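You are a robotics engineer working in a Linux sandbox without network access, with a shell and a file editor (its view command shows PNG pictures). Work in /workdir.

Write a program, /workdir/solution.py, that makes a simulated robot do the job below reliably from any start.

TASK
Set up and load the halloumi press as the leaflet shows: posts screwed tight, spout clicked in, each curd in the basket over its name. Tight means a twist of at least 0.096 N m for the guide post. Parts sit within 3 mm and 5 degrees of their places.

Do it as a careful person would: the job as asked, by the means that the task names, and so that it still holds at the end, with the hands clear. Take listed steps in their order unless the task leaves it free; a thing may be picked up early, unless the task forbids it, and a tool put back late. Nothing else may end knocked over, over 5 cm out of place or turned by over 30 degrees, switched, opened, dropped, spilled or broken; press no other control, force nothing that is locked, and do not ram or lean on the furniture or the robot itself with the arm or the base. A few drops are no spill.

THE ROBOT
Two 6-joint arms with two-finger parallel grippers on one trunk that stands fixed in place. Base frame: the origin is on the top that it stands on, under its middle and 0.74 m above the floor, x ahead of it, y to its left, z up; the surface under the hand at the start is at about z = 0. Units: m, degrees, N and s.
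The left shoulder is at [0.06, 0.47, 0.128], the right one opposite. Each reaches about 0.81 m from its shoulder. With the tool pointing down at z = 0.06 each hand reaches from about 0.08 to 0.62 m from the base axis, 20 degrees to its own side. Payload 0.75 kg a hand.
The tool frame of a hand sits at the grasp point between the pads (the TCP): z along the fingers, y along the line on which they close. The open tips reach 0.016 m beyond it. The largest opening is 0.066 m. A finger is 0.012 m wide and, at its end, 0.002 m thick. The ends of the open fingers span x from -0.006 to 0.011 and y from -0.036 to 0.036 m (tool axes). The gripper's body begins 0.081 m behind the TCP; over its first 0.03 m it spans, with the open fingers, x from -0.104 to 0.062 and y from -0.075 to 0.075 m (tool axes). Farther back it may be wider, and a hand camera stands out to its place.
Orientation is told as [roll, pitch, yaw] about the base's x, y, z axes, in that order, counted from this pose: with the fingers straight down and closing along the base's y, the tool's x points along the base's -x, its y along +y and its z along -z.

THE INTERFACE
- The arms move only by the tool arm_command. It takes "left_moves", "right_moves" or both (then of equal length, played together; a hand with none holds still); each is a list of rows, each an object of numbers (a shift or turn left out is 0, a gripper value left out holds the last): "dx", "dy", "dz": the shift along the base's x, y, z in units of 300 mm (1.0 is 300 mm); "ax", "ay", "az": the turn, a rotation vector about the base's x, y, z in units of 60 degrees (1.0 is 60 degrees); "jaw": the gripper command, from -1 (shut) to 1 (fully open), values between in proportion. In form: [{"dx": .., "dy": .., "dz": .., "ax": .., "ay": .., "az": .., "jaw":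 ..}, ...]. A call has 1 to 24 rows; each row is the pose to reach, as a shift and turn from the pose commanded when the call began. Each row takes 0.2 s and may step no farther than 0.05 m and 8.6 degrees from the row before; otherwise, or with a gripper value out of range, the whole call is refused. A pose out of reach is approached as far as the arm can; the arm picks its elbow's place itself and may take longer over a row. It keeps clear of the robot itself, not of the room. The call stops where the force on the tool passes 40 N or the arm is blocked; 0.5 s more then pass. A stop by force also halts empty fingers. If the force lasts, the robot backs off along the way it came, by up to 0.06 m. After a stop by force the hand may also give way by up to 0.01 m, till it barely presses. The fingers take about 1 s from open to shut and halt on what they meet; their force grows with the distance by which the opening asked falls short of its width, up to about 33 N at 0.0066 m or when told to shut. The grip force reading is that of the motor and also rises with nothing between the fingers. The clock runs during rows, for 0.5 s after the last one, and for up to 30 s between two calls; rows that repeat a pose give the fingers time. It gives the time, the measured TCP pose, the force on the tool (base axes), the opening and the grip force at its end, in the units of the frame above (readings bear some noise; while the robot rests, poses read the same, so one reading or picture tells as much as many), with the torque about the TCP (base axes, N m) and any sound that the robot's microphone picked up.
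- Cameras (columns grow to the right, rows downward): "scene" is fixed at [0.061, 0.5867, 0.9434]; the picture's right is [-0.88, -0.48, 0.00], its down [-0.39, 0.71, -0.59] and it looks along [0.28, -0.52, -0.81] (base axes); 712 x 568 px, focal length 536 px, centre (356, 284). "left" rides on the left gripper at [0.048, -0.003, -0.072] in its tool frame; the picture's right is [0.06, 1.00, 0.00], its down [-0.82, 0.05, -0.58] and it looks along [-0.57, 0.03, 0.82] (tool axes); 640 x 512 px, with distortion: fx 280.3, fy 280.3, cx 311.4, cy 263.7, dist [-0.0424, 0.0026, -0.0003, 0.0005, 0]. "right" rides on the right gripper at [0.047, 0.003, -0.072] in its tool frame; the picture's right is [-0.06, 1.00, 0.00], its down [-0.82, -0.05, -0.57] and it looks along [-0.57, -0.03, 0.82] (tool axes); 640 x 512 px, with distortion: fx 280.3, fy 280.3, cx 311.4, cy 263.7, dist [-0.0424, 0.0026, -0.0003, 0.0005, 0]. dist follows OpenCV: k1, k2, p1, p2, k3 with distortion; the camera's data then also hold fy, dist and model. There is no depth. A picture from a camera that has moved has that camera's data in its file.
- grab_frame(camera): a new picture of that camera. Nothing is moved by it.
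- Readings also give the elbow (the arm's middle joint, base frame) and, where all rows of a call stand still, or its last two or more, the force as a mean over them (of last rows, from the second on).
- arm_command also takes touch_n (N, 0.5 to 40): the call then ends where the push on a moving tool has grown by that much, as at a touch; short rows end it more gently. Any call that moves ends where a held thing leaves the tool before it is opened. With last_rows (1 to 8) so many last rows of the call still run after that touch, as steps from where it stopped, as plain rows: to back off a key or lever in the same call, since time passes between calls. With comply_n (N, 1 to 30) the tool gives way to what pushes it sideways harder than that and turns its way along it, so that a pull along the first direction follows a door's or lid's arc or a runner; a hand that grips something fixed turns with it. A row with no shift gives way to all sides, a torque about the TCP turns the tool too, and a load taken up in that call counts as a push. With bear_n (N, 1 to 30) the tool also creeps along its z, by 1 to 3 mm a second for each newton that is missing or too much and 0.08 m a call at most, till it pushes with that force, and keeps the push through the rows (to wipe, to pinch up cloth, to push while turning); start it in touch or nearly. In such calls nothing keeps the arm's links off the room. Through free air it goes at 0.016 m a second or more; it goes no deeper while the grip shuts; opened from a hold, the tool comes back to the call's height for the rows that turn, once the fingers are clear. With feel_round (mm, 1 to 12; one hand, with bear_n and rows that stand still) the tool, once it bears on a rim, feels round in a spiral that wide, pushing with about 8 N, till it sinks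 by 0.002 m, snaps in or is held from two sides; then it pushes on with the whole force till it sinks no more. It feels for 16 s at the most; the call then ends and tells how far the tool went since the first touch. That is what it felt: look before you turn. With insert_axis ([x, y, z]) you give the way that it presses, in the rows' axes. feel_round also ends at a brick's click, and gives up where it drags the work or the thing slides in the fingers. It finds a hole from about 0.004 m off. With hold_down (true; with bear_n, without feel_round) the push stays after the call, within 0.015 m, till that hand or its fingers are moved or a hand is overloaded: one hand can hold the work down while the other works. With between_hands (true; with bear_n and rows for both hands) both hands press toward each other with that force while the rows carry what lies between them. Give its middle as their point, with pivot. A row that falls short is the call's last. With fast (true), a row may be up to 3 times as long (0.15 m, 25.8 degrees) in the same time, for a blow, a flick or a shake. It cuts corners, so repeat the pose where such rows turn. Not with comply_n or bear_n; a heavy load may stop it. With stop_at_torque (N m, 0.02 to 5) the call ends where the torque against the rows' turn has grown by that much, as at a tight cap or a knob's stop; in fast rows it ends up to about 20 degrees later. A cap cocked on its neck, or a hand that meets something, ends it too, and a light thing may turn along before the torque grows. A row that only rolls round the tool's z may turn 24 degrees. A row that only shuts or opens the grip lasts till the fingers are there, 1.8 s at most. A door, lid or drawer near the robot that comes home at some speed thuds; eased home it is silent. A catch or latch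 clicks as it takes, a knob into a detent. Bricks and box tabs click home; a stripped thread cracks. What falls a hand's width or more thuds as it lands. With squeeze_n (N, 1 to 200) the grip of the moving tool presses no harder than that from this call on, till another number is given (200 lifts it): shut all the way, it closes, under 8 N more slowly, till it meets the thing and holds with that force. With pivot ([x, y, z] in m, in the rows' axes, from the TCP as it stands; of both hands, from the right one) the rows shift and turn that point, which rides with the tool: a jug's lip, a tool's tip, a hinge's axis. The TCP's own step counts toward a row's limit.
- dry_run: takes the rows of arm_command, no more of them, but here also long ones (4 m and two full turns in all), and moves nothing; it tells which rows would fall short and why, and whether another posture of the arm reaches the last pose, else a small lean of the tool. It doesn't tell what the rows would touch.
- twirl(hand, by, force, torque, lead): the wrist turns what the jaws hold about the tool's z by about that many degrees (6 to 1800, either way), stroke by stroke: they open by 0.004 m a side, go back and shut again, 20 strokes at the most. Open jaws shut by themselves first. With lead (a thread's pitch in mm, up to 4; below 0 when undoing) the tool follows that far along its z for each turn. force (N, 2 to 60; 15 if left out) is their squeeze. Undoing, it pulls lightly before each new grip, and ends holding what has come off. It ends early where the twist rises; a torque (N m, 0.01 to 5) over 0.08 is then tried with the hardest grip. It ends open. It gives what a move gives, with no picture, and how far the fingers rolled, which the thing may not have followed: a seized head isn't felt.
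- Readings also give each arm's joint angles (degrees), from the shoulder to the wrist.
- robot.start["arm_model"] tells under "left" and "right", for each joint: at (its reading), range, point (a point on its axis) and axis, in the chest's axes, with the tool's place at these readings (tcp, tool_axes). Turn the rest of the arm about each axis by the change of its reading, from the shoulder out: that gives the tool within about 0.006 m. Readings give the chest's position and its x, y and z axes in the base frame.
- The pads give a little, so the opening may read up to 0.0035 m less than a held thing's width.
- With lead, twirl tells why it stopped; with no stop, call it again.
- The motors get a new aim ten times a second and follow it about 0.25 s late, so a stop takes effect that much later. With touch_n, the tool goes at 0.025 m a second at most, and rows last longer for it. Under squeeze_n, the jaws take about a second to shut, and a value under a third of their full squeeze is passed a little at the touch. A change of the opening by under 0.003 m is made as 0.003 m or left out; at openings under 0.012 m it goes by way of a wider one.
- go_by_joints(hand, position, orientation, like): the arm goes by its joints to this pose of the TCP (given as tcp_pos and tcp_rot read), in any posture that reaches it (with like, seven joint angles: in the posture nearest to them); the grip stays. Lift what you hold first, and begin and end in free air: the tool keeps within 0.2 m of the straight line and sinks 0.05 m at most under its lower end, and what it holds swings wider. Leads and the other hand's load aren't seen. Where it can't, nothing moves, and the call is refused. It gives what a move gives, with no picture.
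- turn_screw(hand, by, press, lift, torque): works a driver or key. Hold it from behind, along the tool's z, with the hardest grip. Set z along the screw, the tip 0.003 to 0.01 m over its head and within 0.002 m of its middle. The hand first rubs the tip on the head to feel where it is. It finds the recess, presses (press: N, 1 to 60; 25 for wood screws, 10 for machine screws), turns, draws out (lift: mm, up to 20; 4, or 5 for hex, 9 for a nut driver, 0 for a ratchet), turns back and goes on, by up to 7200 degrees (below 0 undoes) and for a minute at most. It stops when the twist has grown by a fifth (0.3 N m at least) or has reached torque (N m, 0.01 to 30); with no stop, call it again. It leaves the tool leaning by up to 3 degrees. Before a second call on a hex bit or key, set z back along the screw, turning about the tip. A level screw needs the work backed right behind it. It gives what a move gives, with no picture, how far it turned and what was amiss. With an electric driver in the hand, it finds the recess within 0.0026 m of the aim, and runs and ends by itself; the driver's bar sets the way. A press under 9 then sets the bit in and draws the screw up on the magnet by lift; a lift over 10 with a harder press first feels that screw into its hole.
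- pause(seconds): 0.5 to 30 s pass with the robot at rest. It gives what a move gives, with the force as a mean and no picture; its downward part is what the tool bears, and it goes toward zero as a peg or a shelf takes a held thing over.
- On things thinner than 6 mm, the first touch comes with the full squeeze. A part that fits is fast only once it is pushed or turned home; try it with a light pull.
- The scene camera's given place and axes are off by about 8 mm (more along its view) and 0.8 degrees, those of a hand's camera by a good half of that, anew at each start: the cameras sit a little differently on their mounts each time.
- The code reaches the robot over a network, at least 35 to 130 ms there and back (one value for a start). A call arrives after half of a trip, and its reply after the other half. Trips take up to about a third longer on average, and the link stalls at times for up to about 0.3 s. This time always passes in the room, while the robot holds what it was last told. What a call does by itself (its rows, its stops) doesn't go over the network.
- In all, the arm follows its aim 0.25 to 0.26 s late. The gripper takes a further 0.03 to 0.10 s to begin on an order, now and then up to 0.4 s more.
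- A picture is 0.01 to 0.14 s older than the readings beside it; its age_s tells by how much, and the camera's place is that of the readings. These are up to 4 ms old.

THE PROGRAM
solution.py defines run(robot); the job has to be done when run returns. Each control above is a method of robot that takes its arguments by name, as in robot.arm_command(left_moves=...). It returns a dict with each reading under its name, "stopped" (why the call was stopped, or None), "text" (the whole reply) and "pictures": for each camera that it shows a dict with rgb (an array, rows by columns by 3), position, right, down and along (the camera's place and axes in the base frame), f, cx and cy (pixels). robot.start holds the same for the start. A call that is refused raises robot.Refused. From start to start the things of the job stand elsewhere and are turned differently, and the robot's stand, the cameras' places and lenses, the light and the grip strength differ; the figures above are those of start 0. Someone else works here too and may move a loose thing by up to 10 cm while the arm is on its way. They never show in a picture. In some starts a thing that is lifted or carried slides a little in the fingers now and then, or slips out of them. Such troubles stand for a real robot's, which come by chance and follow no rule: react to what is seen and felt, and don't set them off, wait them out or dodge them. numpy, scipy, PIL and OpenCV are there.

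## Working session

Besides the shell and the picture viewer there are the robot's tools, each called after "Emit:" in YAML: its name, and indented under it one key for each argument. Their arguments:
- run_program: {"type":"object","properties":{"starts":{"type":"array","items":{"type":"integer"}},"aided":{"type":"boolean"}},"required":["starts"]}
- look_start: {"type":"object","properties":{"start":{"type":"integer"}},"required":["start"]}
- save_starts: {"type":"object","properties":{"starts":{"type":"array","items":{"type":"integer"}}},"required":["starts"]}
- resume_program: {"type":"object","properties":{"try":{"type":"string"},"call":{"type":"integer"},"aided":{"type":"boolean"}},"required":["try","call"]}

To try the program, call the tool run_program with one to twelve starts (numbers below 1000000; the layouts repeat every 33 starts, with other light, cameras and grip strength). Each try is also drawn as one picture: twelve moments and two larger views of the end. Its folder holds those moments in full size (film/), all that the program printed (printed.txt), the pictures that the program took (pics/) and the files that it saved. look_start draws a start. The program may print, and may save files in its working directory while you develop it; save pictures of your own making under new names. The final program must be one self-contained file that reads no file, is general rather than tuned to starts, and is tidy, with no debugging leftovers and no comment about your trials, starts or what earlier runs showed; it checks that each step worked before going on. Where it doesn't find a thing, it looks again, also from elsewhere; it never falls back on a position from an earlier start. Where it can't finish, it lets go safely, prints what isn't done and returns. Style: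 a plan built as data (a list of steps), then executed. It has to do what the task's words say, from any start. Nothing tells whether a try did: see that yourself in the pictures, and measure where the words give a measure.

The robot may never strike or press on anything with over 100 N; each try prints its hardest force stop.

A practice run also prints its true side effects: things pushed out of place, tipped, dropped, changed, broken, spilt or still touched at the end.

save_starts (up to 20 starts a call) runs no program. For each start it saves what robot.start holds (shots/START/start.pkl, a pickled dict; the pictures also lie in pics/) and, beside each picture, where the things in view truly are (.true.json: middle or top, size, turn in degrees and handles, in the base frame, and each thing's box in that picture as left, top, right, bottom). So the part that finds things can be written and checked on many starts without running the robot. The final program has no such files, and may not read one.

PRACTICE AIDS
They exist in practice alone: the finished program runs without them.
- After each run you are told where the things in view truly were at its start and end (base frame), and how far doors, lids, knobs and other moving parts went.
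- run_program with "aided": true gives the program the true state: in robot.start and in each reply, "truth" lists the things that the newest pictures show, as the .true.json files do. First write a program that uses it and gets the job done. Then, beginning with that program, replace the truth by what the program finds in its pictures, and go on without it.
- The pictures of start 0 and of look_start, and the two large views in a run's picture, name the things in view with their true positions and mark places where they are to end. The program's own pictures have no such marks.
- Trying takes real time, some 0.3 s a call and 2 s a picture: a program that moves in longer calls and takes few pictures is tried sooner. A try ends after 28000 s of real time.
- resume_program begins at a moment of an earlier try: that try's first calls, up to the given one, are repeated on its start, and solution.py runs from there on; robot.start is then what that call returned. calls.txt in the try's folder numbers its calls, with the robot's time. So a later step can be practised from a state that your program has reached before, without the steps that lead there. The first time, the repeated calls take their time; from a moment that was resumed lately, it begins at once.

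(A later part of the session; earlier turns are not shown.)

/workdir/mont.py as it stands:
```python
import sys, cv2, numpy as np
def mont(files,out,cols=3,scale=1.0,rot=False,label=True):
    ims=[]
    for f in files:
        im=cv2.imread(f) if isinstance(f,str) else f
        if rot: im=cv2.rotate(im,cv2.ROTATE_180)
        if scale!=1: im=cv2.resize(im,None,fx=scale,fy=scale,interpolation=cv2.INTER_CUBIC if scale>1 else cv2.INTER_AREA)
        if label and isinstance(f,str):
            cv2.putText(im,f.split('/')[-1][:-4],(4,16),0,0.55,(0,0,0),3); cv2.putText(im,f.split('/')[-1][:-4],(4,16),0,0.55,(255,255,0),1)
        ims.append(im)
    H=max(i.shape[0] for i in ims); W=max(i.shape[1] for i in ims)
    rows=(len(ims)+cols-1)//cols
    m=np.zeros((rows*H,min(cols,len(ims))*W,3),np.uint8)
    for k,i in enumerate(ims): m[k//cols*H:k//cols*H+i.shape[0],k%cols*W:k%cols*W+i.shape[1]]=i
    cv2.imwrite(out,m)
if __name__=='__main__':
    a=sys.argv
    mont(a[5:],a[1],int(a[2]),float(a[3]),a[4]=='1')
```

View /tmp/m.jpg

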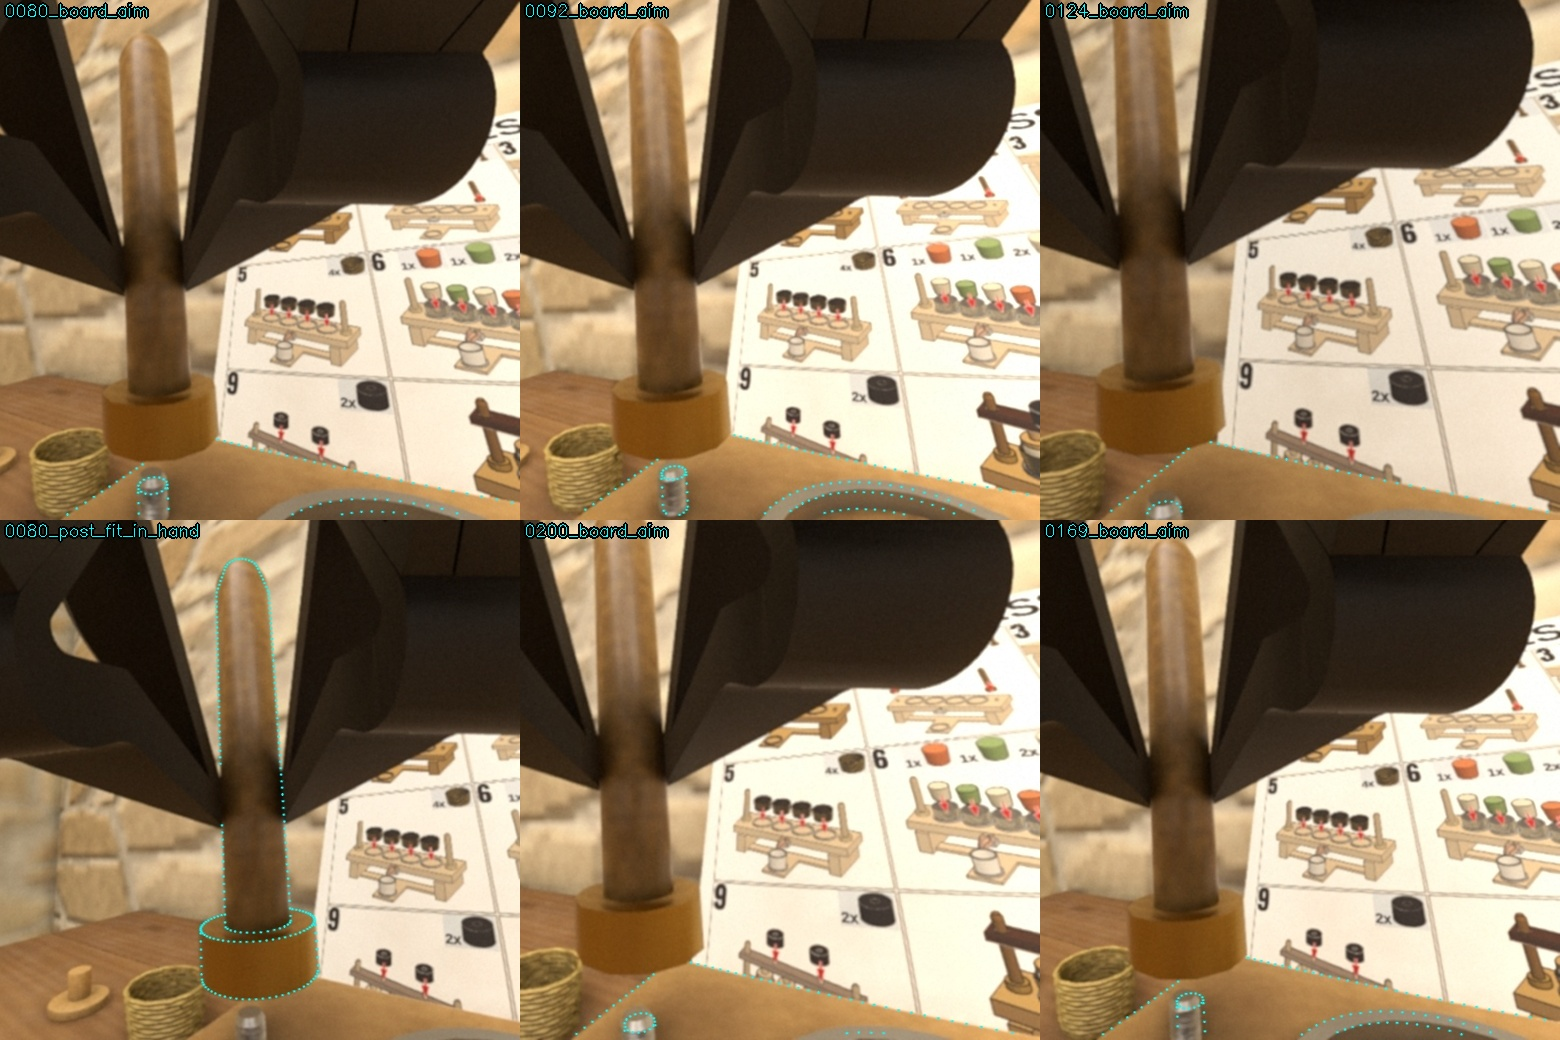

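```bash
cd /workdir && sed -n '/=== STEP 0/,/=== STEP 1/p' runs/028_start21/log.txt | cut -c1-200 | sed -n '92,125p'; echo ...; sed -n '/=== STEP 1 /,/=== STEP 2/p' runs/028_start21/log.txt | grep -v merit | cut -c1-200 | head -60
```

```text
[247]     grip w 16.8 f 33.0 F [-0.7  0.5  0.1] M [0.04, 0.0, -0.09]
[249]     fit_in_hand post found 0.83 moved [-0.4  1.1 -0.2 -0.1  0.8  0.1]
[253]     fit_in_hand post found 0.84 moved [ 0.8  0.   0.3 -0.   0.1 -0.2]
[253]     aim board found 0.73 moved [-0.7  0.5 -0.4 -0.  -0.   0.1]
[259]     settle [ -0.2   0.6 -12.6] -> [-0.1 -0.2  0.5  0.   0.2 -0.2] in 6
[263]     lower to 0: 4.7 lateral [ 0.3  0.5  0.8 -0.1  0.7 -0.7  0.7 -0.7] z [-2.8 -2.2 -3.2 -4.7] rot [ 0.2 -0.3 -0.1] w 16.8 f 32.6 F [3.1 8.3 1. ] M [-0.12, 0.1, -0.02]
[274]     sight post found 0.91 moved [ 1.3 -1.4 -1.3 -0.  -0.   0. ]
[274]       merit 1.08
[276]     settle [ 21.5   5.  -58.4] -> [-0.2  0.2  0.9  0.1 -0.1  0.2] in 2
[277]     sight post found 0.83 moved [-0.6 -0.2  0.9 -0.  -0.   0. ]
[277]       merit 0.78
[278]     stroke Mz 0.08 w 38.0 off [-0.9 -0.5 -1.6]
[279]     sight post found 0.89 moved [-0.2 -0.1 -0.2  0.   0.  -0. ]
[279]       merit 0.79
[280]     stroke Mz 0.09 w 38.0 off [-0.2 -1.1 -0.3]
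[281]     sight post found 0.79 moved [-0.1 -0.3  0.   0.  -0.   0. ]
[281]       merit 0.71
[282]     stroke Mz 0.11 w 38.0 off [ 0.2  0.1 -0.7]
[283]     sight post found 0.70 moved [ 0.2 -0.1  0.1 -0.  -0.   0. ]
[283]       merit 0.60
[286]     sight post found 0.82 moved [-0.1  0.4  0.5 -0.  -0.   0. ]
[286]       merit 0.79
[289]     settle [0.9 1.2 0.4] -> [ 0.2 -0.7 -0.2 -0.3  0.2 -0. ] in 3
[290]     grip w 16.8 f 33.3 F [-1.2  1.   0.3] M [0.1, -0.08, 0.01]
[291]     stroke Mz 0.12 w 16.8 off [-0.2 -0.8 -0.1]
[292]     stroke Mz 0.10 w 16.8 off [-0.4 -1.1  0.1]
[293]     stroke Mz 0.12 w 16.8 off [-0.8 -1.   0.1]
[297]     sight post found 0.78 moved [ 0.2  0.  -0.8 -0.  -0.   0. ]
[297]       merit 0.70
[298]     settle [ 0.1 -0.9 -1.2] -> [ 0.1  0.2  0.3  0.1 -0.1 -0.1] in 1
[299]     grip w 16.8 f 32.7 F [-0.6  0.7  0.4] M [0.09, -0.11, 0.01]
[300]     stroke Mz 0.14 w 16.8 off [-0.4 -0.9  0.3]
[301]     stroke Mz 0.11 w 16.8 off [-0.7 -1.1  0.5]
[302]     stroke Mz 0.12 w 16.8 off [-0.5 -1.1  0.3]
...
[397] === STEP 1 post friction [0.29, 0.33, 0.14, 0.06, 0.06, 0.06] [0.21, 0.26, 0.11, 0.07, 0.12, 0.03]
[397] SAVED 
[397] post  [ 435.  -498.4   13.1] right tilt 17/78 pinch [ 0.  0. 45.] cost 8.6 -> [ 486.5 -194.2   86. ] final
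[401]     sight post found 0.98 moved [-0.9  0.1  1.9 -0.   0.   0.2]
[403]     settle [ 0.  -0.7 -0.7] -> [-0.4  0.6  0.3  0.1  0.2 -0.3] in 1
[404]     sight post found 0.96 moved [-0.8 -0.2  0.6 -0.   0.  -0. ]
[406]     settle [-0.6  0.5 -1.7] -> [-0.1 -0.3 -0.1 -0.2 -0.1 -0.3] in 1
[407]     grip w 16.8 f 32.1 F [ 0.5 -0.7  0.4] M [0.02, -0.12, 0.05]
[409]     fit_in_hand post found 0.84 moved [ 0.2  1.1 -0.  -0.1 -0.  -0.3]
[414]     fit_in_hand post found 0.77 moved [-1.3 -0.8  0.2 -0.1  0.2 -0.4]
[414]     aim board found 0.80 moved [ 1.1  2.8  0.1 -0.  -0.  -0.1]
[416]     settle [-0.1  3.4 -9.2] -> [ 0.4  0.1  0.4  0.  -0.1 -0.1] in 2
[420]     lower to 0: 4.6 lateral [-0.1  0.2  0.3  0.3 -0.1 -0.   0.  -0.2] z [-0.2  0.9 -2.9 -4.6] rot [-0.4 -0.  -0.7] w 16.8 f 32.6 F [-2.  -1.8  1.5] M [-0.15, 0.06, -0.05]
[430]     sight post found 0.64 moved [-3.6  1.   0.6 -0.   0.   0. ]
[435]     settle [ -5.1   1.7 -53.7] -> [ 0.2  0.3 -0.3  0.3  0.5 -0.1] in 5
[436]     sight post found 0.59 moved [-0.7 -0.2 -0.3 -0.   0.   0. ]
[437]     stroke Mz 0.10 w 36.8 off [-0.2 -1.1  0.7]
[438]     sight post found 0.68 moved [ 0.6  0.8  0.1 -0.   0.   0. ]
[439]     stroke Mz 0.04 w 36.8 off [ 0.3 -0.5 -1.2]
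[440]     sight post found 0.64 moved [ 1.   0.9  0.1  0.  -0.  -0. ]
[441]     stroke Mz 0.10 w 36.8 off [ 0.1 -0.1  0.8]
[442]     sight post found 0.52 moved [ 0.7 -0.2 -0.2 -0.  -0.  -0. ]
[443]     stroke Mz 0.08 w 36.8 off [-0.   0.5  0.1]
[444]     sight post found 0.45 moved [ 0.1 -0.3  0.2 -0.  -0.  -0. ]
[444] TROUBLE step 1 the post isn't where it was
[444]   -- free_hands
[447]   -- locate_board
[454]     locate_board board found 0.75 moved [-0.6 -2.9  0.6 -0.1 -0.   0. ]
[454]     locate_board board found 0.75 moved [-0.1  0.3  0.6 -0.1 -0.  -0. ]
[454]   -- find_again post
[467]     find_again post found 0.67 moved [-0.3  1.5  1.9  0.  -0.   0. ]
[471]     sight post found 0.81 moved [-0.8 -0.1  3.2 -0.  -0.  -0. ]
[474]     settle [ -0.1  -0.4 -57.8] -> [ 0.5  0.6 -0.4  0.  -0.4 -0. ] in 3
[475]     sight post found 0.72 moved [ 0.1 -0.2 -0.1 -0.   0.   0. ]
[476]     stroke Mz 0.09 w 38.0 off [-1.2 -0.2 -0.1]
[477]     sight post found 0.69 moved [-0.   1.   0.3  0.  -0.  -0. ]
[478]     stroke Mz 0.08 w 38.0 off [ 1.6  0.9 -0.1]
[479]     sight post found 0.72 moved [ 0.9 -0.7  0.5 -0.  -0.   0. ]
[480]     stroke Mz 0.10 w 38.0 off [-1.   0.  -1.4]
[481]     sight post found 0.74 moved [ 0.4  0.1 -0.5 -0.  -0.   0. ]
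[482]     stroke Mz 0.07 w 38.0 off [-1.2  0.1 -0.2]
[483]     sight post found 0.70 moved [ 0.7  0.4 -0.2 -0.  -0.   0. ]
[484]     stroke Mz 0.11 w 38.0 off [ 1.6 -0.3  3. ]
[485]     sight post found 0.81 moved [ 0.7 -0.1 -0.4 -0.   0.   0. ]
[486]     stroke Mz 0.07 w 38.0 off [-2.  -1.1 -1.6]
[487]     sight post found 0.86 moved [-0.3 -0.9  0.2  0.  -0.   0. ]
[488]     stroke Mz 0.09 w 38.0 off [1.2 0.6 0.1]
[489]     sight post found 0.77 moved [-0.4 -0.5  0.   0.  -0.  -0. ]
[493]     sight post found 0.69 moved [-1.4  0.1 -0.3 -0.  -0.  -0. ]
[495]     settle [-0.5 -0.8 -3.8] -> [-0.1  0.2  0.1  0.5 -0.3  0.3] in 2
[496]     grip w 16.8 f 33.0 F [6.  4.2 2.5] M [0.1, 0.22, 0.04]
[497]     stroke Mz 0.12 w 16.8 off [ 0.  -0.5  0.5]
[498]     stroke Mz 0.14 w 16.8 off [ 0.1 -0.3  1. ]
[499]     stroke Mz 0.16 w 16.8 off [ 0.2 -0.2  1.1]
[500]     stroke Mz 0.12 w 16.8 off [0.1 0.1 1.2]
[501]     stroke Mz 0.10 w 16.8 off [-0.2  0.1  0.7]
[502]     stroke Mz 0.13 w 16.8 off [-0.5  0.4  0.4]
[503]     stroke Mz 0.10 w 16.8 off [-0.9  0.3  0.5]
[508]     sight post found 0.64 moved [ 1.4  0.1  0.4 -0.   0.  -0. ]
[509]     settle [ 1.8 -1.7  0.7] -> [-0.   0.3  0.3  0.3  0.7 -0.1] in 1
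```

```bash
cd /workdir && ctx(){ grep -v 'merit\|SAVED' runs/028_start$1/log.txt | grep -B$3 -A$4 "^\[$2\] TROUBLE" | cut -c1-220; echo ----------; }; ctx 2 167 8 8; ctx 2 504 12 18; ctx 2 1196 3 8; ctx 21 649 3 8
```

```text
[156]     stroke Mz 0.13 w 17.0 off [-0.4  0.1  1. ]
[157]     stroke Mz 0.11 w 17.0 off [ 0.6 -0.1  1.1]
[158]     stroke Mz 0.12 w 17.0 off [ 1.  -0.3  1.6]
[159]     stroke Mz 0.14 w 17.0 off [ 0.6 -0.9  1.8]
[160]     stroke Mz 0.14 w 17.0 off [-0.3 -1.7  1.9]
[161]     stroke Mz 0.11 w 17.0 off [-1.2 -2.4  2. ]
[162]     stroke Mz 0.13 w 17.0 off [-2.3 -3.   2.1]
[167]     sight post found 0.46 moved [ 0.7  0.5 -0.7  0.  -0.   0. ]
[167] TROUBLE step 0 the post isn't where it was
[167]   -- free_hands
[170]   -- locate_board
[184]     locate_board board found 0.80 moved [ 2.6  0.2 -2.   0.1  0.1  0.1]
[184]     locate_board board found 0.81 moved [ 0.3 -0.4 -1.9  0.1  0.1  0. ]
[184]   -- find_again post
[196]     find_again post found 0.85 moved [ 0.2 -0.9  0.8  0.   0.   0. ]
[201]     sight post found 0.80 moved [-0.2  0.5 -0.   0.  -0.   0. ]
[202]     settle [  0.7   0.5 -58.5] -> [-0.1  0.7  0.   0.1  0.1  0. ] in 1
----------
[466]     aim board found 0.79 moved [-0.2 -0.7 -3.1  0.   0.  -0.1]
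[471]     settle [  3.2  -1.9 -11.6] -> [-0.3  0.1  0.3  0.1  0.3 -0.2] in 5
[475]     lower to 0: 3.2 lateral [-0.1  0.3  0.1 -0.4  0.2  0.   0.1  0.1] z [-1.8 -2.3 -3.6 -5.2] rot [-0.2  0.2 -0.3] w 50.3 f 9.7 F [ 0.8 -2.2  2.8] M [0.2, 0.01, 0.04]
[477]     fit_in_hand cup found 0.93 moved [-1.2  0.3 -0.3 -0.1 -1.8 -0. ]
[477]     aim board found 0.66 moved [-0.  -0.8 -1.5 -0.   0.1 -0.1]
[484]     settle [ 2.9  0.8 -9.6] -> [ 0.5 -0.6  1.4 -0.  -0.3 -0.1] in 7
[490]     lower to 0: -1.3 lateral [-0.  -0.6  0.1 -0.9 -1.1  0.5 -0.6  0.6 -0.4  0.3 -0.2  0. ] z [-1.1 -1.9 -2.3 -4.  -4.9 -4.7] rot [-0.5 -0.2 -0.1] w 49.8 f 8.0 F [-0.7  1.6  1. ] M [0.06, 0.12, -0.08]
[504]     check board found 0.57 moved [ 0.1 -0.3 -2.2  0.   0.  -0.2]
[504]     check board found 0.74 moved [-0.  -0.3 -2.3  0.   0.   0. ]
[504]     check board found 0.70 moved [ 0.1  1.3 -0.4  0.   0.  -0.2]
[504]     check cup found 0.78 moved [-0.8 -0.8  2.2 -0.3 -0.5 -0. ]
[504]     PLACE cup [-0.9 -0.7  2.2 -0.3 -0.4 -0. ] board [451.8  16.8] 4.55
[504] TROUBLE step 2 the cup doesn't sit in its place
[504]   -- free_hands
[504]   -- locate_board
[520]     locate_board board found 0.70 moved [ 0.3  0.5 -1.6  0.1  0.1  0.1]
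[520]     locate_board board found 0.70 moved [ 0.2 -0.2 -1.6  0.1  0.1  0. ]
[535]     check board found 0.69 moved [-1.  -0.3 -1.3  0.1  0.1 -0.2]
[535]     check board found 0.83 moved [ 1.2 -0.6 -2.3  0.   0.  -0. ]
[535]     check board found 0.70 moved [-0.   0.2 -1.5  0.1  0.  -0. ]
[535]     check cup found 0.86 moved [ 1.5 -0.   3.8 -0.2 -6.   0. ]
[535]     PLACE cup [ 1.5 -0.2  3.8 -0.7 -6.   0. ] board [450.8  17.1] 4.53
[535] TROUBLE step 2 the cup doesn't sit in its place
[535]   -- free_hands
[535]   -- locate_board
[552]     locate_board board found 0.66 moved [ 0.9  0.1 -1.4  0.   0.   0.3]
[552]     locate_board board found 0.68 moved [ 0.1 -0.  -1.5  0.   0.   0. ]
[552] cup  [348.3   8.5  35.5] left tilt 14/8 pinch [ 0. -0. 41.] cost 4.2 -> [346.8   8.5   8.7] final
[561]     sight cup found 0.89 moved [-0.4 -0.6 -3.  -0.   0.  -0. ]
[563]     settle [ 1.3 -0.1 -0.4] -> [ 0.2  0.6 -0.3  0.1  0.1  0. ] in 1
[564]     sight cup found 0.99 moved [-0.1 -0.1 -1.3  0.   0.   0. ]
----------
[1189] === STEP 15 follower friction [0.22, 0.29, 0.41, 0.09, 0.09, 0.0] [0.22, 0.24, 0.38, 0.04, 0.05, 0.11]
[1189] follower  [637.9 268.1  15. ] left tilt 40/40 pinch [ 0.  0. 23.] cost 7.5 -> [459.6 -81.7 133.7] final
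[1196]     sight follower found 0.13 moved [ 4.8  2.1  2.7 -0.  -0.   0. ]
[1196] TROUBLE step 15 the follower isn't where it was
[1196]   -- free_hands
[1196]   -- locate_board
[1207]     locate_board board found 0.67 moved [ 0.5  0.6 -0.9  0.   0.1  0.1]
[1207]     locate_board board found 0.69 moved [ 0.2  0.  -1.   0.   0.1  0. ]
[1207]   -- find_again follower
[1216]     find_again follower found 0.10 moved [10.3 10.4 -2.4  0.   0.   0. ]
[1227] follower  [618.9 317.3  15. ] left tilt 40/40 pinch [ 0.  0. 23.] cost 7.5 -> [459.9 -81.  133.7] final
[1230]     sight follower found 0.77 moved [-0.5  0.5 -1.3 -0.  -0.   0. ]
----------
[647]     sight spout found 0.86 moved [ 0.   2.8 -0.6  0.  -0.   0.1]
[648]     settle [-0.4 -0.  -1. ] -> [-0.4 -0.  -1.  -0.1  0.   0.2] in 0
[649]     sight spout found 0.07 moved [-0.  -0.  -0.   0.   0.   0.1]
[649] TROUBLE step 3 the spout isn't where it was
[649]   -- free_hands
[652]   -- locate_board
[658]     locate_board board found 0.67 moved [-1.1 -0.   0.3 -0.1  0.  -0.2]
[658]     locate_board board found 0.70 moved [-0.2  0.3  0.3 -0.1 -0.  -0.1]
[658]   -- find_again spout
[671]     find_again spout found 0.08 moved [-0.1 -0.1 -0.1  0.  -0.   0.2]
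[685] spout  [65.9 77.9  8. ] left tilt 8/8 pinch [12.  0. 13.] cost 10.7 -> [152.3 132.3   0. ] 
[691]     sight spout found 0.95 moved [-0.4 -1.6  0.7 -0.  -0.  -0.1]
----------
```

```bash
cd /workdir && sed -n '/=== STEP 16/,$p' runs/028_start2/log.txt | grep -v 'merit\|SAVED' | cut -c1-330 | head -100
```

```text
[1320] === STEP 16 beam friction [0.26, 0.3, 0.23, 0.09, 0.15, 0.01] [0.15, 0.19, 0.27, 0.03, 0.2, 0.12]
[1320] beam  [223.7  -4.   27.5] left tilt 24/24 pinch [ 0. 66. 38.] cost 8.1 -> [451.3  17.1 163.7] final
[1327]     sight beam found 0.92 moved [ 0.6 -0.4 -1.3  0.  -0.  -0.1]
[1328]     settle [ 0.2 -0.2 -0.4] -> [ 0.2 -0.2 -0.4 -0.  -0.  -0. ] in 0
[1329]     sight beam found 0.96 moved [ 0.1 -0.1 -0.2  0.  -0.   0. ]
[1331]     settle [ 0.   1.9 -1.9] -> [ 0.1  0.1 -0.1 -0.2 -0.1 -0.2] in 1
[1332]     grip w 11.0 f 33.0 F [ 1.3 -3.3  0.1] M [0.07, -0.08, 0.03]
[1334]     fit_in_hand beam found 0.84 moved [-0.1  0.5  0.5 -0.2  0.3 -0.1]
[1338]     fit_in_hand beam found 0.85 moved [ 0.3  0.5  1.1 -0.4 -0.   0. ]
[1338]     aim board found 0.68 moved [ 0.8  0.1 -2.3  0.  -0.   0. ]
[1343]     settle [ -0.9  -1.  -12.5] -> [-0.   0.1  1.2 -0.1  0.1  0.1] in 5
[1356]     lower to 0: -0.9 lateral [ 0.5 -0.4 -0.2  0.6 -0.1  0.7  0.5 -0.3  0.6 -0.5  0.   0.1  0.4 -0.1  0.1 -0.2  0.3 -0.  -0.3  0.1  0.9 -0.4  0.7 -0.3 -0.5  0.4] z [-0.7 -1.3 -1.  -0.8  1.4  0.   1.4 -0.7  1.  -1.5  2.8 -1.2  0.9] rot [0.1 0.1 0.2] w 11.0 f 32.5 F [ 1.4 -2.  -1.7] M [-0.07, -0.07, -0.03]
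[1369]     check board found 0.69 moved [ 0.3  0.4 -0.   0.   0.  -0.1]
[1369]     check board found 0.76 moved [-0.6 -0.8 -1.2 -0.  -0.   0.1]
[1369]     check board found 0.84 moved [ 0.3  0.8 -0.7  0.   0.   0.1]
[1369]     check beam found 0.91 moved [ 0.1 -1.3 -1.3  0.4 -0.3 -0.1]
[1369]     PLACE beam [-0.  -1.3 -1.3  0.3 -0.4 -0.1] board [451.6  17.5] 4.45
[1369] === STEP 17 weight friction [0.27, 0.26, 0.26, 0.07, 0.22, 0.0] [0.18, 0.24, 0.24, 0.0, 0.24, 0.03]
[1369] weight  [ 499.6 -404.2   15. ] right tilt 48/48 pinch [ 0.  0. 22.] cost 8.7 -> [446.5  83.3 179.7] final
[1375]     sight weight found 0.99 moved [ 0.3  0.2 -2.4 -0.   0.  -0. ]
[1377]     settle [-0.7  0.5 -1.2] -> [ 0.7 -0.2  0.1 -0.4 -0.2  0. ] in 1
[1378]     sight weight found 0.98 moved [-0.1  0.2  0.4  0.   0.  -0. ]
[1380]     settle [-0.6 -0.5 -2.2] -> [ 0.6  0.3  1.   0.2 -0.3  0.2] in 1
[1381]     grip w 48.3 f 33.0 F [-2.  -0.2  0.8] M [-0.15, 0.04, 0.0]
[1383]     fit_in_hand weight found 0.93 moved [-0.2  0.5 -0.3  0.2 -0.1 -0.2]
[1388]     fit_in_hand weight found 0.99 moved [-0.2 -0.1  0.4  0.   0.3 -0. ]
[1388]     aim board found 0.83 moved [ 0.3  0.5 -1.6  0.   0.   0.1]
[1395]     settle [  0.4  -1.3 -13.7] -> [ 0.4 -0.1 -0.9 -0.4 -0.2 -0.1] in 7
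[1408]     lower to 0: 0.4 lateral [ 0.3  1.   0.  -0.3  0.2  2.   0.9  0.7  0.1  1.1  0.8  1.2  0.   0.6 -0.2  0.6  0.   1.2  0.1 -0.8  0.8  1.   0.  -0.2  0.5  0.1] z [-2.2  0.8  0.7  0.9 -1.4  3.   1.  -1.3  2.9 -1.7 -1.9 -0.9 -2.4] rot [ 0.4 -0.6 -0.4] w 48.3 f 33.4 F [ 1.2  0.2 -2.7] M [-0.04, 0.05, 0.05]
[1421]     check board found 0.69 moved [-0.1 -0.8 -1.2 -0.  -0.   0.1]
[1421]     check board found 0.71 moved [-0.2  0.1 -1.5 -0.  -0.  -0. ]
[1421]     check board found 0.73 moved [ 0.5  0.5 -1.4 -0.   0.   0.1]
[1421]     check weight found 0.93 moved [ 0.2 -0.3 -1.2  0.2 -0.2  0. ]
[1421]     PLACE weight [ 0.2 -0.3 -1.2  0.2 -0.2  0. ] board [451.6  16.6] 4.57
[1421] === STEP 18 weight friction [0.24, 0.25, 0.24, 0.08, 0.16, 0.02] [0.18, 0.27, 0.29, 0.07, 0.18, 0.0]
[1421] weight  [ 256.5 -368.9   15. ] right tilt 32/32 pinch [ 0.  0. 22.] cost 5.6 -> [456.9 -49.2 179.7] final
[1426]     sight weight found 0.96 moved [-0.1 -0.4 -1.1  0.   0.  -0. ]
[1427]     settle [-0.2 -0.3 -0. ] -> [-0.2 -0.3 -0.  -0.  -0.2  0.1] in 0
[1428]     sight weight found 0.98 moved [ 0.   0.   0.3  0.   0.  -0. ]
[1429]     settle [ 0.2 -0.2 -1.7] -> [ 0.2 -0.2 -1.7 -0.1  0.3 -0.1] in 0
[1430]     grip w 49.5 f 32.7 F [0.2 1.  0.5] M [0.03, 0.02, -0.04]
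[1432]     fit_in_hand weight found 0.98 moved [ 0.   0.  -0.1 -0.1 -0.2  0.1]
[1436]     fit_in_hand weight found 0.93 moved [ 0.3  0.7 -0.3 -0.2  0.1  0.2]
[1436]     aim board found 0.68 moved [-0.3  0.2  0.5  0.   0.   0. ]
[1443]     settle [ 0.1  0.7 -9.8] -> [-1.  -0.8  0.4 -0.3  0.3  0.1] in 7
[1453]     lower to 0: 0.6 lateral [ 0.  -0.2  1.4  1.1  0.3 -0.8  1.   0.   0.6  0.6  0.3  0.5  0.2  0.3 -1.  -0.3  0.9  0.9  0.1  0.6] z [-2.  -1.1  2.3 -1.   2.4  0.2  0.1  2.7  0.2  3. ] rot [0.7 0.2 0.2] w 49.5 f 32.6 F [ 1.9  2.  -5.4] M [0.12, -0.09, -0.02]
[1461]     check board found 0.77 moved [ 0.1  0.5 -1.4 -0.   0.   0.1]
[1461]     check board found 0.78 moved [ 0.2 -0.2 -0.7 -0.   0.   0. ]
[1461]     check board found 0.77 moved [-0.  -0.1 -1.   0.   0.  -0. ]
[1461]     check weight found 0.91 moved [-0.7 -1.6 -2.1  0.1  0.1 -0. ]
[1461]     PLACE weight [-0.8 -1.5 -2.1  0.1  0.1 -0. ] board [451.4  17.1] 4.62
[1461] TROUBLE step 18 the weight doesn't sit in its place
[1461]   -- free_hands
[1461]   -- locate_board
[1474]     locate_board board found 0.69 moved [-0.2  0.5 -0.2 -0.  -0.1 -0.1]
[1474]     locate_board board found 0.70 moved [-0.2  0.   0.1 -0.  -0.1 -0. ]
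[1474] weight  [456.  -49.9 192.3] right tilt 32/32 pinch [-0. -0. 22.] cost 5.8 -> [456.7 -48.3 179.3] final
[1478]     sight weight found 0.88 moved [ 0.3  0.2 -0.3 -0.   0.  -0. ]
[1479]     settle [0.3 0.3 1.1] -> [ 0.3  0.3  1.1  0.1 -0.2  0. ] in 0
[1480]     sight weight found 0.90 moved [ 0.1 -0.1  0.4  0.   0.   0. ]
[1482]     settle [ 1.6 -0.4 -1.9] -> [-0.7 -0.5 -0.3  0.   0.3  0.3] in 1
[1483]     grip w 49.5 f 32.4 F [ 1.9  1.8 -0.1] M [-0.13, -0.09, 0.02]
[1485]     fit_in_hand weight found 0.93 moved [-0.3  0.3 -0.2 -0.2 -0.   0.1]
[1487]     fit_in_hand weight found 0.93 moved [ 0.4  0.2  0.1  0.  -0.1 -0. ]
[1487]     aim board found 0.76 moved [-0.  -0.1  0.5 -0.   0.1  0.1]
[1490]     settle [ 1.   0.6 -9.8] -> [ 0.2 -0.3  0.5  0.   0.2  0. ] in 3
[1502]     lower to 0: 0.1 lateral [ 0.2  0.5  0.1 -0.1 -0.   0.3 -0.9  0.1  0.3  0.3 -0.2  0.   0.9  0.9  0.5  0.6  0.2 -0.7  0.7  1.1  0.8  0.7  0.1 -0.9] z [ 0.2  1.  -0.2  0.   0.7  1.  -1.3  1.2 -2.5  2.4 -1.4 -2.1] rot [-0.  -0.2 -0.2] w 49.5 f 32.5 F [-0.4 -0.4 -3.5] M [0.01, 0.08, -0.07]
[1514]     check board found 0.74 moved [ 0.2  0.1 -0.4 -0.   0.   0.3]
[1514]     check board found 0.77 moved [-1.1 -0.4  1.6 -0.   0.  -0.1]
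[1514]     check board found 0.78 moved [ 0.9 -1.1  1.6 -0.  -0.   0.1]
[1514]     check weight found 0.86 moved [-4.2 -0.2 -3.5 -1.  -0.   0. ]
[1514]     PLACE weight [-4.2  0.2 -3.6 -1.   0.1  0. ] board [451.   17.6] 4.79
[1514] TROUBLE step 18 the weight doesn't sit in its place
[1514]   -- free_hands
[1514]   -- locate_board
[1526]     locate_board board found 0.69 moved [ 0.2 -0.   1.7  0.  -0.  -0.1]
[1526]     locate_board board found 0.63 moved [-0.3 -0.3  3.4  0.  -0.  -0. ]
[1526] weight  [452.3 -48.2 188.2] right tilt 32/33 pinch [ 0.  0. 22.] cost 6.0 -> [456.4 -48.  176.9] final
[1529]     sight weight found 0.83 moved [ 4.   0.7  3.9  0.   0.  -0. ]
[1531]     settle [ 0.3 -0.3 -1.7] -> [-0.2  0.1 -0.7  0.2  0.2  0.2] in 1
[1532]     sight weight found 0.86 moved [ 0.1 -0.1  0.6  0.   0.  -0. ]
[1534]     settle [0.1 1.1 1.6] -> [ 0.3 -0.   0.8  0.1 -0.3 -0.3] in 1
[1535]     grip w 49.0 f 33.2 F [-5.3 -3.6  0.3] M [0.14, -0.06, -0.01]
[1537]     fit_in_hand weight found 0.94 moved [-0.   0.5 -0.2 -0.5 -1.   0.3]
[1540]     fit_in_hand weight found 0.94 moved [ 0.3 -0.  -0.1  0.   0.1  0. ]
[1540]     aim board found 0.54 moved [-0.1 -0.1  5.4  0.   0.   0. ]
[1543]     settle [ -0.9   1.5 -10. ] -> [ 0.4 -0.2 -0.1 -0.1 -0.1 -0.1] in 3
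[1557]     lower to 0: 2.2 lateral [-0.5 -0.7 -0.9  0.5 -0.4  0.9 -1.  -0.2 -0.2  0.6  0.4  1.  -0.5  0.3 -0.5  1.3 -0.8 -0.1 -0.7  0.2 -0.1  0.1 -0.4 -0.1  0.1  0.6  0.1  0.6] z [-2.1  1.7  0.8  1.4 -0.1  1.6 -2.2 -1.4  1.4  0.2 -2.2 -2.4 -4.3 -6.2] rot [-0.4 -0.2 -0.3] w 48.8 f 32.1 F [ 1.2  2.3 -1. ] M [-0.08, 0.17, -0.02]
[1567]     check board found 0.55 moved [-1.2 -0.9  6.   0.   0.   0.3]
[1567]     check board found 0.46 moved [-4.4 -0.   8.5  0.   0.  -0. ]
[1567]     check board found 0.46 moved [-0.6 -1.2  7.3 -0.   0.   0.3]
[1567]     check weight found 0.33 moved [ 1.5 -4.3 -3.  -5.   2.1  0. ]
[1567]     PLACE weight [ 0.   0.  -0.9  0.   0.  -0. ] board [450.2  17.4] 5.24
[1567] TROUBLE step 18 the weight doesn't sit in its place
[1567]   -- free_hands
[1567]   -- locate_board
[1578]     locate_board board found 0.29 moved [-0.5 -0.7  6.9 -0.   0.  -0.1]
[1597]     locate_board board found 0.34 moved [-6.2 -1.6 16.1 -0.   0.  -0.4]
[1597]   FAILED locate_board the board isn't where it was
[1597]   -- free_hands
```

```bash
cd /workdir && sed -n '/=== STEP 16/,$p' runs/028_start21/log.txt | grep -v 'merit\|SAVED' | cut -c1-330 | head -60
```

```text
[1566] === STEP 16 beam friction [0.34, 0.25, 0.23, 0.07, 0.04, 0.0] [0.2, 0.18, 0.05, 0.03, 0.13, 0.0]
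[1566] beam  [217.6 -51.4  27.5] right tilt 32/32 pinch [  0. -66.  38.] cost 8.7 -> [497.5 -36.  163.7] final
[1570]     sight beam found 0.91 moved [ 0.1  2.1 -0.6 -0.  -0.   0.1]
[1573]     settle [ 0.8 -1.3 -2. ] -> [-0.2 -0.4 -0.6  0.   0.3  0.2] in 2
[1574]     sight beam found 0.87 moved [-0.2  0.5  0.  -0.  -0.  -0. ]
[1576]     settle [-0.3  1.  -0.1] -> [ 0.5  0.1  0.6  0.  -0.4 -0.2] in 1
[1577]     grip w 11.0 f 32.6 F [ 0.  -0.4 -0.1] M [0.01, -0.02, 0.04]
[1579]     fit_in_hand beam found 0.84 moved [-0.   0.7  0.1 -0.2  0.5  0.1]
[1583]     fit_in_hand beam found 0.77 moved [-0.6  0.2  0.6  0.2  0.2  0.2]
[1583]     aim board found 0.70 moved [ 0.2  0.3  0.2 -0.  -0.   0.1]
[1590]     settle [ -0.5  -2.1 -11.6] -> [-0.1  0.3 -0.8  0.   0.1  0.3] in 7
[1606]     lower to 0: 1.3 lateral [ 0.6 -0.5 -0.9 -0.4  0.4 -0.3 -0.1  0.3  1.1 -0.7  0.7  0.2  0.2 -1.8  0.6  0.3  0.9 -0.1 -0.8  0.4  0.7 -0.8  1.  -0.8 -0.4 -0.3 -0.4 -0.3 -0.3 -0.3 -1.4 -1. ] z [ 0.9  0.6  2.7  2.6  2.3 -1.1  0.1  2.5  0.4  1.6  1.1 -1.8  0.7 -0.9 -2.8 -5.3] rot [-0.5  0.5 -0.2] w 11.0 f 33.0 F [3.9 4.8 3.3
[1620]     check board found 0.71 moved [ 0.9 -1.2  0.1 -0.  -0.   0.1]
[1620]     check board found 0.82 moved [-0.1 -0.8  0.1 -0.   0.   0.1]
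[1620]     check board found 0.70 moved [-0.2  0.2 -0.1 -0.  -0.  -0. ]
[1620]     check beam found 0.73 moved [ 0.   1.3 -0.4 -0.5 -0.4 -0.2]
[1620]     PLACE beam [-0.1  1.3 -0.4 -0.5 -0.4 -0.2] board [498.6 -37.2] -4.26
[1620] === STEP 17 weight friction [0.29, 0.25, 0.19, 0.07, 0.09, 0.01] [0.17, 0.23, 0.11, 0.0, 0.11, 0.08]
[1620] weight  [ 588.8 -411.2   15. ] right tilt 48/48 pinch [-0.  0. 22.] cost 8.2 -> [503.5  28.6 179.6] final
[1626]     sight weight found 0.95 moved [-1.6 -0.2  3.4 -0.  -0.  -0. ]
[1627]     settle [ 0.3  0.1 -0.8] -> [ 0.3  0.1 -0.8  0.1  0.1 -0. ] in 0
[1628]     sight weight found 0.97 moved [ 0.1 -0.3  0.1 -0.  -0.  -0. ]
[1629]     settle [ 0.8  0.5 -0.4] -> [ 0.8  0.5 -0.4  0.  -0.2 -0.1] in 0
[1630]     grip w 48.1 f 33.1 F [-2.3  1.3 -0.3] M [-0.02, 0.03, -0.11]
[1632]     fit_in_hand weight found 0.95 moved [-0.5  1.  -0.5  0.2  0.2 -0.3]
[1637]     fit_in_hand weight found 0.94 moved [ 0.7 -0.   0.1  0.1  0.2 -0.1]
[1637]     aim board found 0.77 moved [-0.8  1.2  1.   0.  -0.  -0.1]
[1639]     settle [-3.   2.7 -7.4] -> [ 0.   0.1 -1.  -0.1  0.3  0.2] in 2
[1652]     lower to 0: -0.2 lateral [ 0.5  0.3  0.2  0.4  1.5  1.1  0.6 -0.1  1.6  1.2  0.2  1.1  1.4  0.5  1.3  0.8  1.6  1.5  1.   0.7  1.  -0.1  1.4  0.9  0.7  1. ] z [-1.1 -1.   2.5  0.2 -2.2  3.4 -0.6 -1.7  1.6 -1.4 -3.7 -1.7 -1.8] rot [ 0.5 -0.   0.1] w 48.1 f 32.9 F [ 0.4  1.2 -3.2] M [-0.03, 0.1, -0.05]
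[1663]     check board found 0.64 moved [-1.1 -0.3  0.3 -0.  -0.   0.1]
[1663]     check board found 0.67 moved [ 0.4  0.  -0.5 -0.  -0.  -0. ]
[1663]     check board found 0.64 moved [-0.6 -0.3  1.  -0.  -0.1 -0.2]
[1663]     check weight found 0.74 moved [-2.3 -0.5 -0.9 -0.1 -0.1  0. ]
[1663]     PLACE weight [-2.3 -0.6 -0.9 -0.1 -0.2  0. ] board [497.6 -37.7] -4.19
[1663] TROUBLE step 17 the weight doesn't sit in its place
[1663]   -- free_hands
[1663]   -- locate_board
[1673]     locate_board board found 0.65 moved [ 0.4  0.5  1.5  0.  -0.  -0.1]
[1673]     locate_board board found 0.65 moved [-0.3 -0.   2.4 -0.  -0.  -0. ]
[1673] weight  [500.7  28.4 193. ] left tilt 40/40 pinch [-0.  0. 22.] cost 7.4 -> [503.   28.8 179. ] final
[1679]     sight weight found 0.93 moved [ 1.9 -0.5  1.7 -0.  -0.  -0. ]
[1680]     settle [-0.3  0.1  0.2] -> [-0.3  0.1  0.2  0.2 -0.  -0.2] in 0
[1681]     sight weight found 0.92 moved [ 0.  -0.1  0.  -0.  -0.   0. ]
[1682]     settle [ 0.4  0.6 -0.9] -> [ 0.4  0.6 -0.9 -0.2 -0.2  0. ] in 0
[1683]     grip w 49.6 f 32.6 F [ 1.3 -0.9  0.6] M [-0.06, -0.05, 0.01]
[1684]    !! stopped in row 10 (left hand): the held thing left the tool; the commanded pose is now the measured one
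[1684] TROUBLE step 17 the left arm was stopped: stopped in row 10 (left hand): the held thing left the tool; the commanded pose is now the measured one
[1684]   -- free_hands
[1687]   -- locate_board
[1698]     locate_board board found 0.62 moved [-0.8 -0.6  3.3 -0.  -0.   0.1]
[1698]     locate_board board found 0.53 moved [-1.3 -0.5  3.9 -0.   0.   0.1]
[1698]   -- find_again weight
[1712]     find_again weight found 0.33 moved [-7.   4.8 -3.1  0.   0.  -0. ]
[1948]   FAILED find_again a weight isn't found
[1948] TROUBLE step 17 a weight isn't found
[1948]   -- free_hands
[1948]   -- locate_board
[1959]     locate_board board found 0.46 moved [-1.4 -1.2  4.9 -0.   0.  -0.1]
[1959]     locate_board board found 0.36 moved [-2.4 -0.6  8.7 -0.  -0.  -0. ]
[1959]   FAILED locate_board the board isn't where it was
```

```bash
cd /workdir && ls runs/028_start21/film runs/028_start21/ov | grep -E '16[6-9]|171|png' | tr '\n' ' '; python3 mont.py /tmp/m.jpg 3 0.8 0 runs/028_start21/ov/1663_weight_check_0.jpg runs/028_start21/ov/1663_weight_check_1.jpg runs/028_start21/ov/1681_weight_sight.jpg runs/028_start21/ov/1698_board_locate_board_1.jpg runs/028_start21/ov/1712_weight_find_again_0.jpg runs/028_start21/ov/1712_weight_find_again_1.jpg;  sed -n '/=== STEP 0/,/=== STEP 1/p' runs/028_start5/log.txt | grep -v merit | cut -c1-200 | head -32
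```

```text
00_0s.png 01_90s.png 02_241s.png 03_588s.png 04_996s.png 05_1363s.png 06_1864s.png 07_2542s.png 08_3302s.png 09_4063s.png 10_4747s.png 11_5265s.png 0169_board_aim.jpg 0169_post_fit_in_hand.jpg 1663_board_check_0.jpg 1663_board_check_1.jpg 1663_board_checkr.jpg 1663_weight_check_0.jpg 1663_weight_check_1.jpg 1673_board_locate_board_0.jpg 1673_board_locate_board_1.jpg 1679_weight_sight.jpg 1681_weight_sight.jpg 1698_board_locate_board_0.jpg 1698_board_locate_board_1.jpg 1712_weight_find_again_0.jpg 1712_weight_find_again_1.jpg [61] === STEP 0 post friction [0.29, 0.25, 0.25, 0.07, 0.0, 0.1] [0.27, 0.19, 0.22, 0.07, 0.13, 0.0]
[61] SAVED 
[61] post  [ 470.7 -395.5   12.7] right tilt 27/66 pinch [ 0.  0. 45.] cost 9.0 -> [449.4 161.4  86. ] final
[66]     sight post found 0.95 moved [ 0.2 -0.6  1.4  0.   0.   0.2]
[67]     settle [-0.   0.  -0.6] -> [-0.   0.  -0.6  0.1  0.   0. ] in 0
[68]     sight post found 0.92 moved [ 0.1 -0.7  1.2  0.   0.  -0.1]
[69]     settle [ 0.4 -0.1 -1.4] -> [ 0.4 -0.1 -1.4  0.1 -0.1  0. ] in 0
[70]     grip w 17.0 f 31.6 F [ 0.2  0.9 -0.2] M [-0.04, 0.07, 0.0]
[72]     fit_in_hand post found 0.89 moved [ 0.1  0.4  1.  -0.1  0.7  0.1]
[73]    !! stopped in row 4 (right hand): the held thing left the tool; the commanded pose is now the measured one
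[73] TROUBLE step 0 the right arm was stopped: stopped in row 4 (right hand): the held thing left the tool; the commanded pose is now the measured one
[73]   -- free_hands
[76]   -- locate_board
[86]     locate_board board found 0.80 moved [-0.3  0.6 -0.5  0.   0.   0.3]
[86]     locate_board board found 0.77 moved [ 0.   0.  -0.6  0.   0.   0. ]
[86]   -- find_again post
[92]     find_again post found 0.27 moved [12.4 12.  -1.9 -0.  -0.  -0. ]
[108] post  [ 492.4 -390.5   12.8] right tilt 23/72 pinch [ 0.  0. 45.] cost 9.3 -> [448.4 162.1  86. ] final
[111]     sight post found 0.98 moved [-0.5 -1.4  1.9 -0.  -0.  -0.5]
[112]     settle [-0.7 -0.  -0.1] -> [-0.7 -0.  -0.1  0.1  0.1  0. ] in 0
[113]     sight post found 0.97 moved [ 0.1 -0.5  0.1 -0.  -0.  -0.1]
[115]     settle [ 0.7  0.1 -1.8] -> [-0.3 -0.1 -0.7 -0.   0.   0. ] in 1
[116]     grip w 17.0 f 31.5 F [3.8 0.5 0.3] M [-0.12, 0.1, 0.01]
[118]     fit_in_hand post found 0.91 moved [0.1 0.3 0.3 0.1 0.4 0.3]
[123]     fit_in_hand post found 0.91 moved [-0.7  0.4 -0.8 -0.   0.1 -0.1]
[123]     aim board found 0.70 moved [-0.7 -1.   3.  -0.  -0.  -0.1]
[130]     settle [ 1.6  0.5 -2.8] -> [ 0.7 -0.7  1.3 -0.1  0.1  0.1] in 7
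[135]     lower to 0: 3.7 lateral [-0.2 -0.5 -0.5 -0.3 -0.1  0.1 -0.5 -0.2 -1.1 -0.5] z [-2.3 -5.2 -3.1 -3.7 -5.7] rot [-0.1  0.7  0. ] w 17.0 f 31.2 F [ 2.7  7.5 -0.3] M [-0.15, 0.09, -0.04]
[146]     sight post found 0.90 moved [ 0.2  1.3 -1.7 -0.   0.  -0. ]
[147]     settle [  0.1   0.5 -61. ] -> [-0.3  0.3  0.1 -0.1  0.  -0.1] in 1
[148]     sight post found 0.84 moved [-0.3  0.1 -0.5 -0.   0.  -0. ]
[149]     stroke Mz 0.11 w 38.1 off [ 0.2 -0.3  0.2]
```

View /tmp/m.jpg

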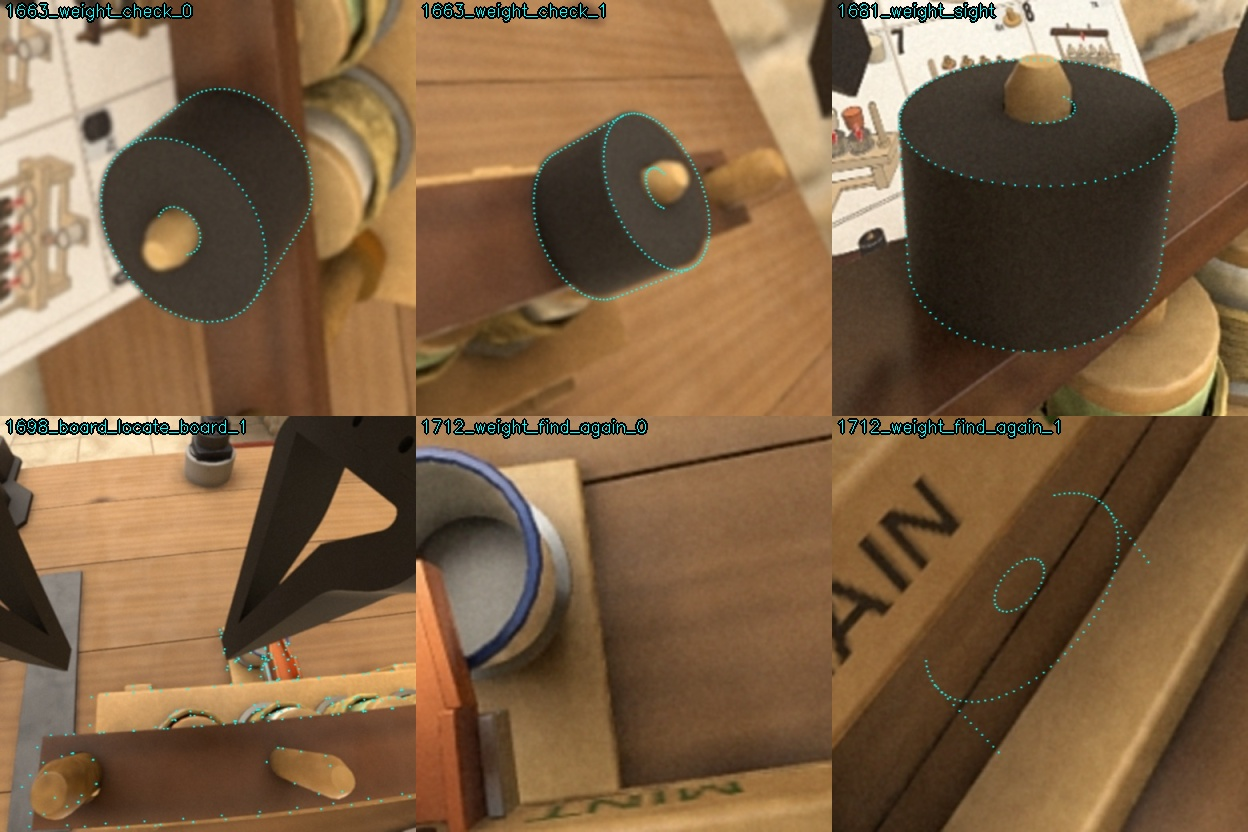

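```bash
cd /workdir && ls runs/028_start21/pics | tail -5; ls runs/028_start21/pics | grep -E '^(169|170|171).*png' | tr '\n' ' '; python3 - <<'E'
import cv2,glob
a=cv2.imread('/workdir/runs/028_start21/film/11_5265s.png'); print(a.shape)
cv2.imwrite('/tmp/m.jpg',cv2.resize(a,None,fx=1.7,fy=1.7,interpolation=cv2.INTER_CUBIC))
E
```

```text
990_right.png
997_left.json
997_left.png
999_left.json
999_left.png
1695_right.png 1701_right.png 1703_right.png 1707_right.png 1712_right.png (400, 640, 3)
```

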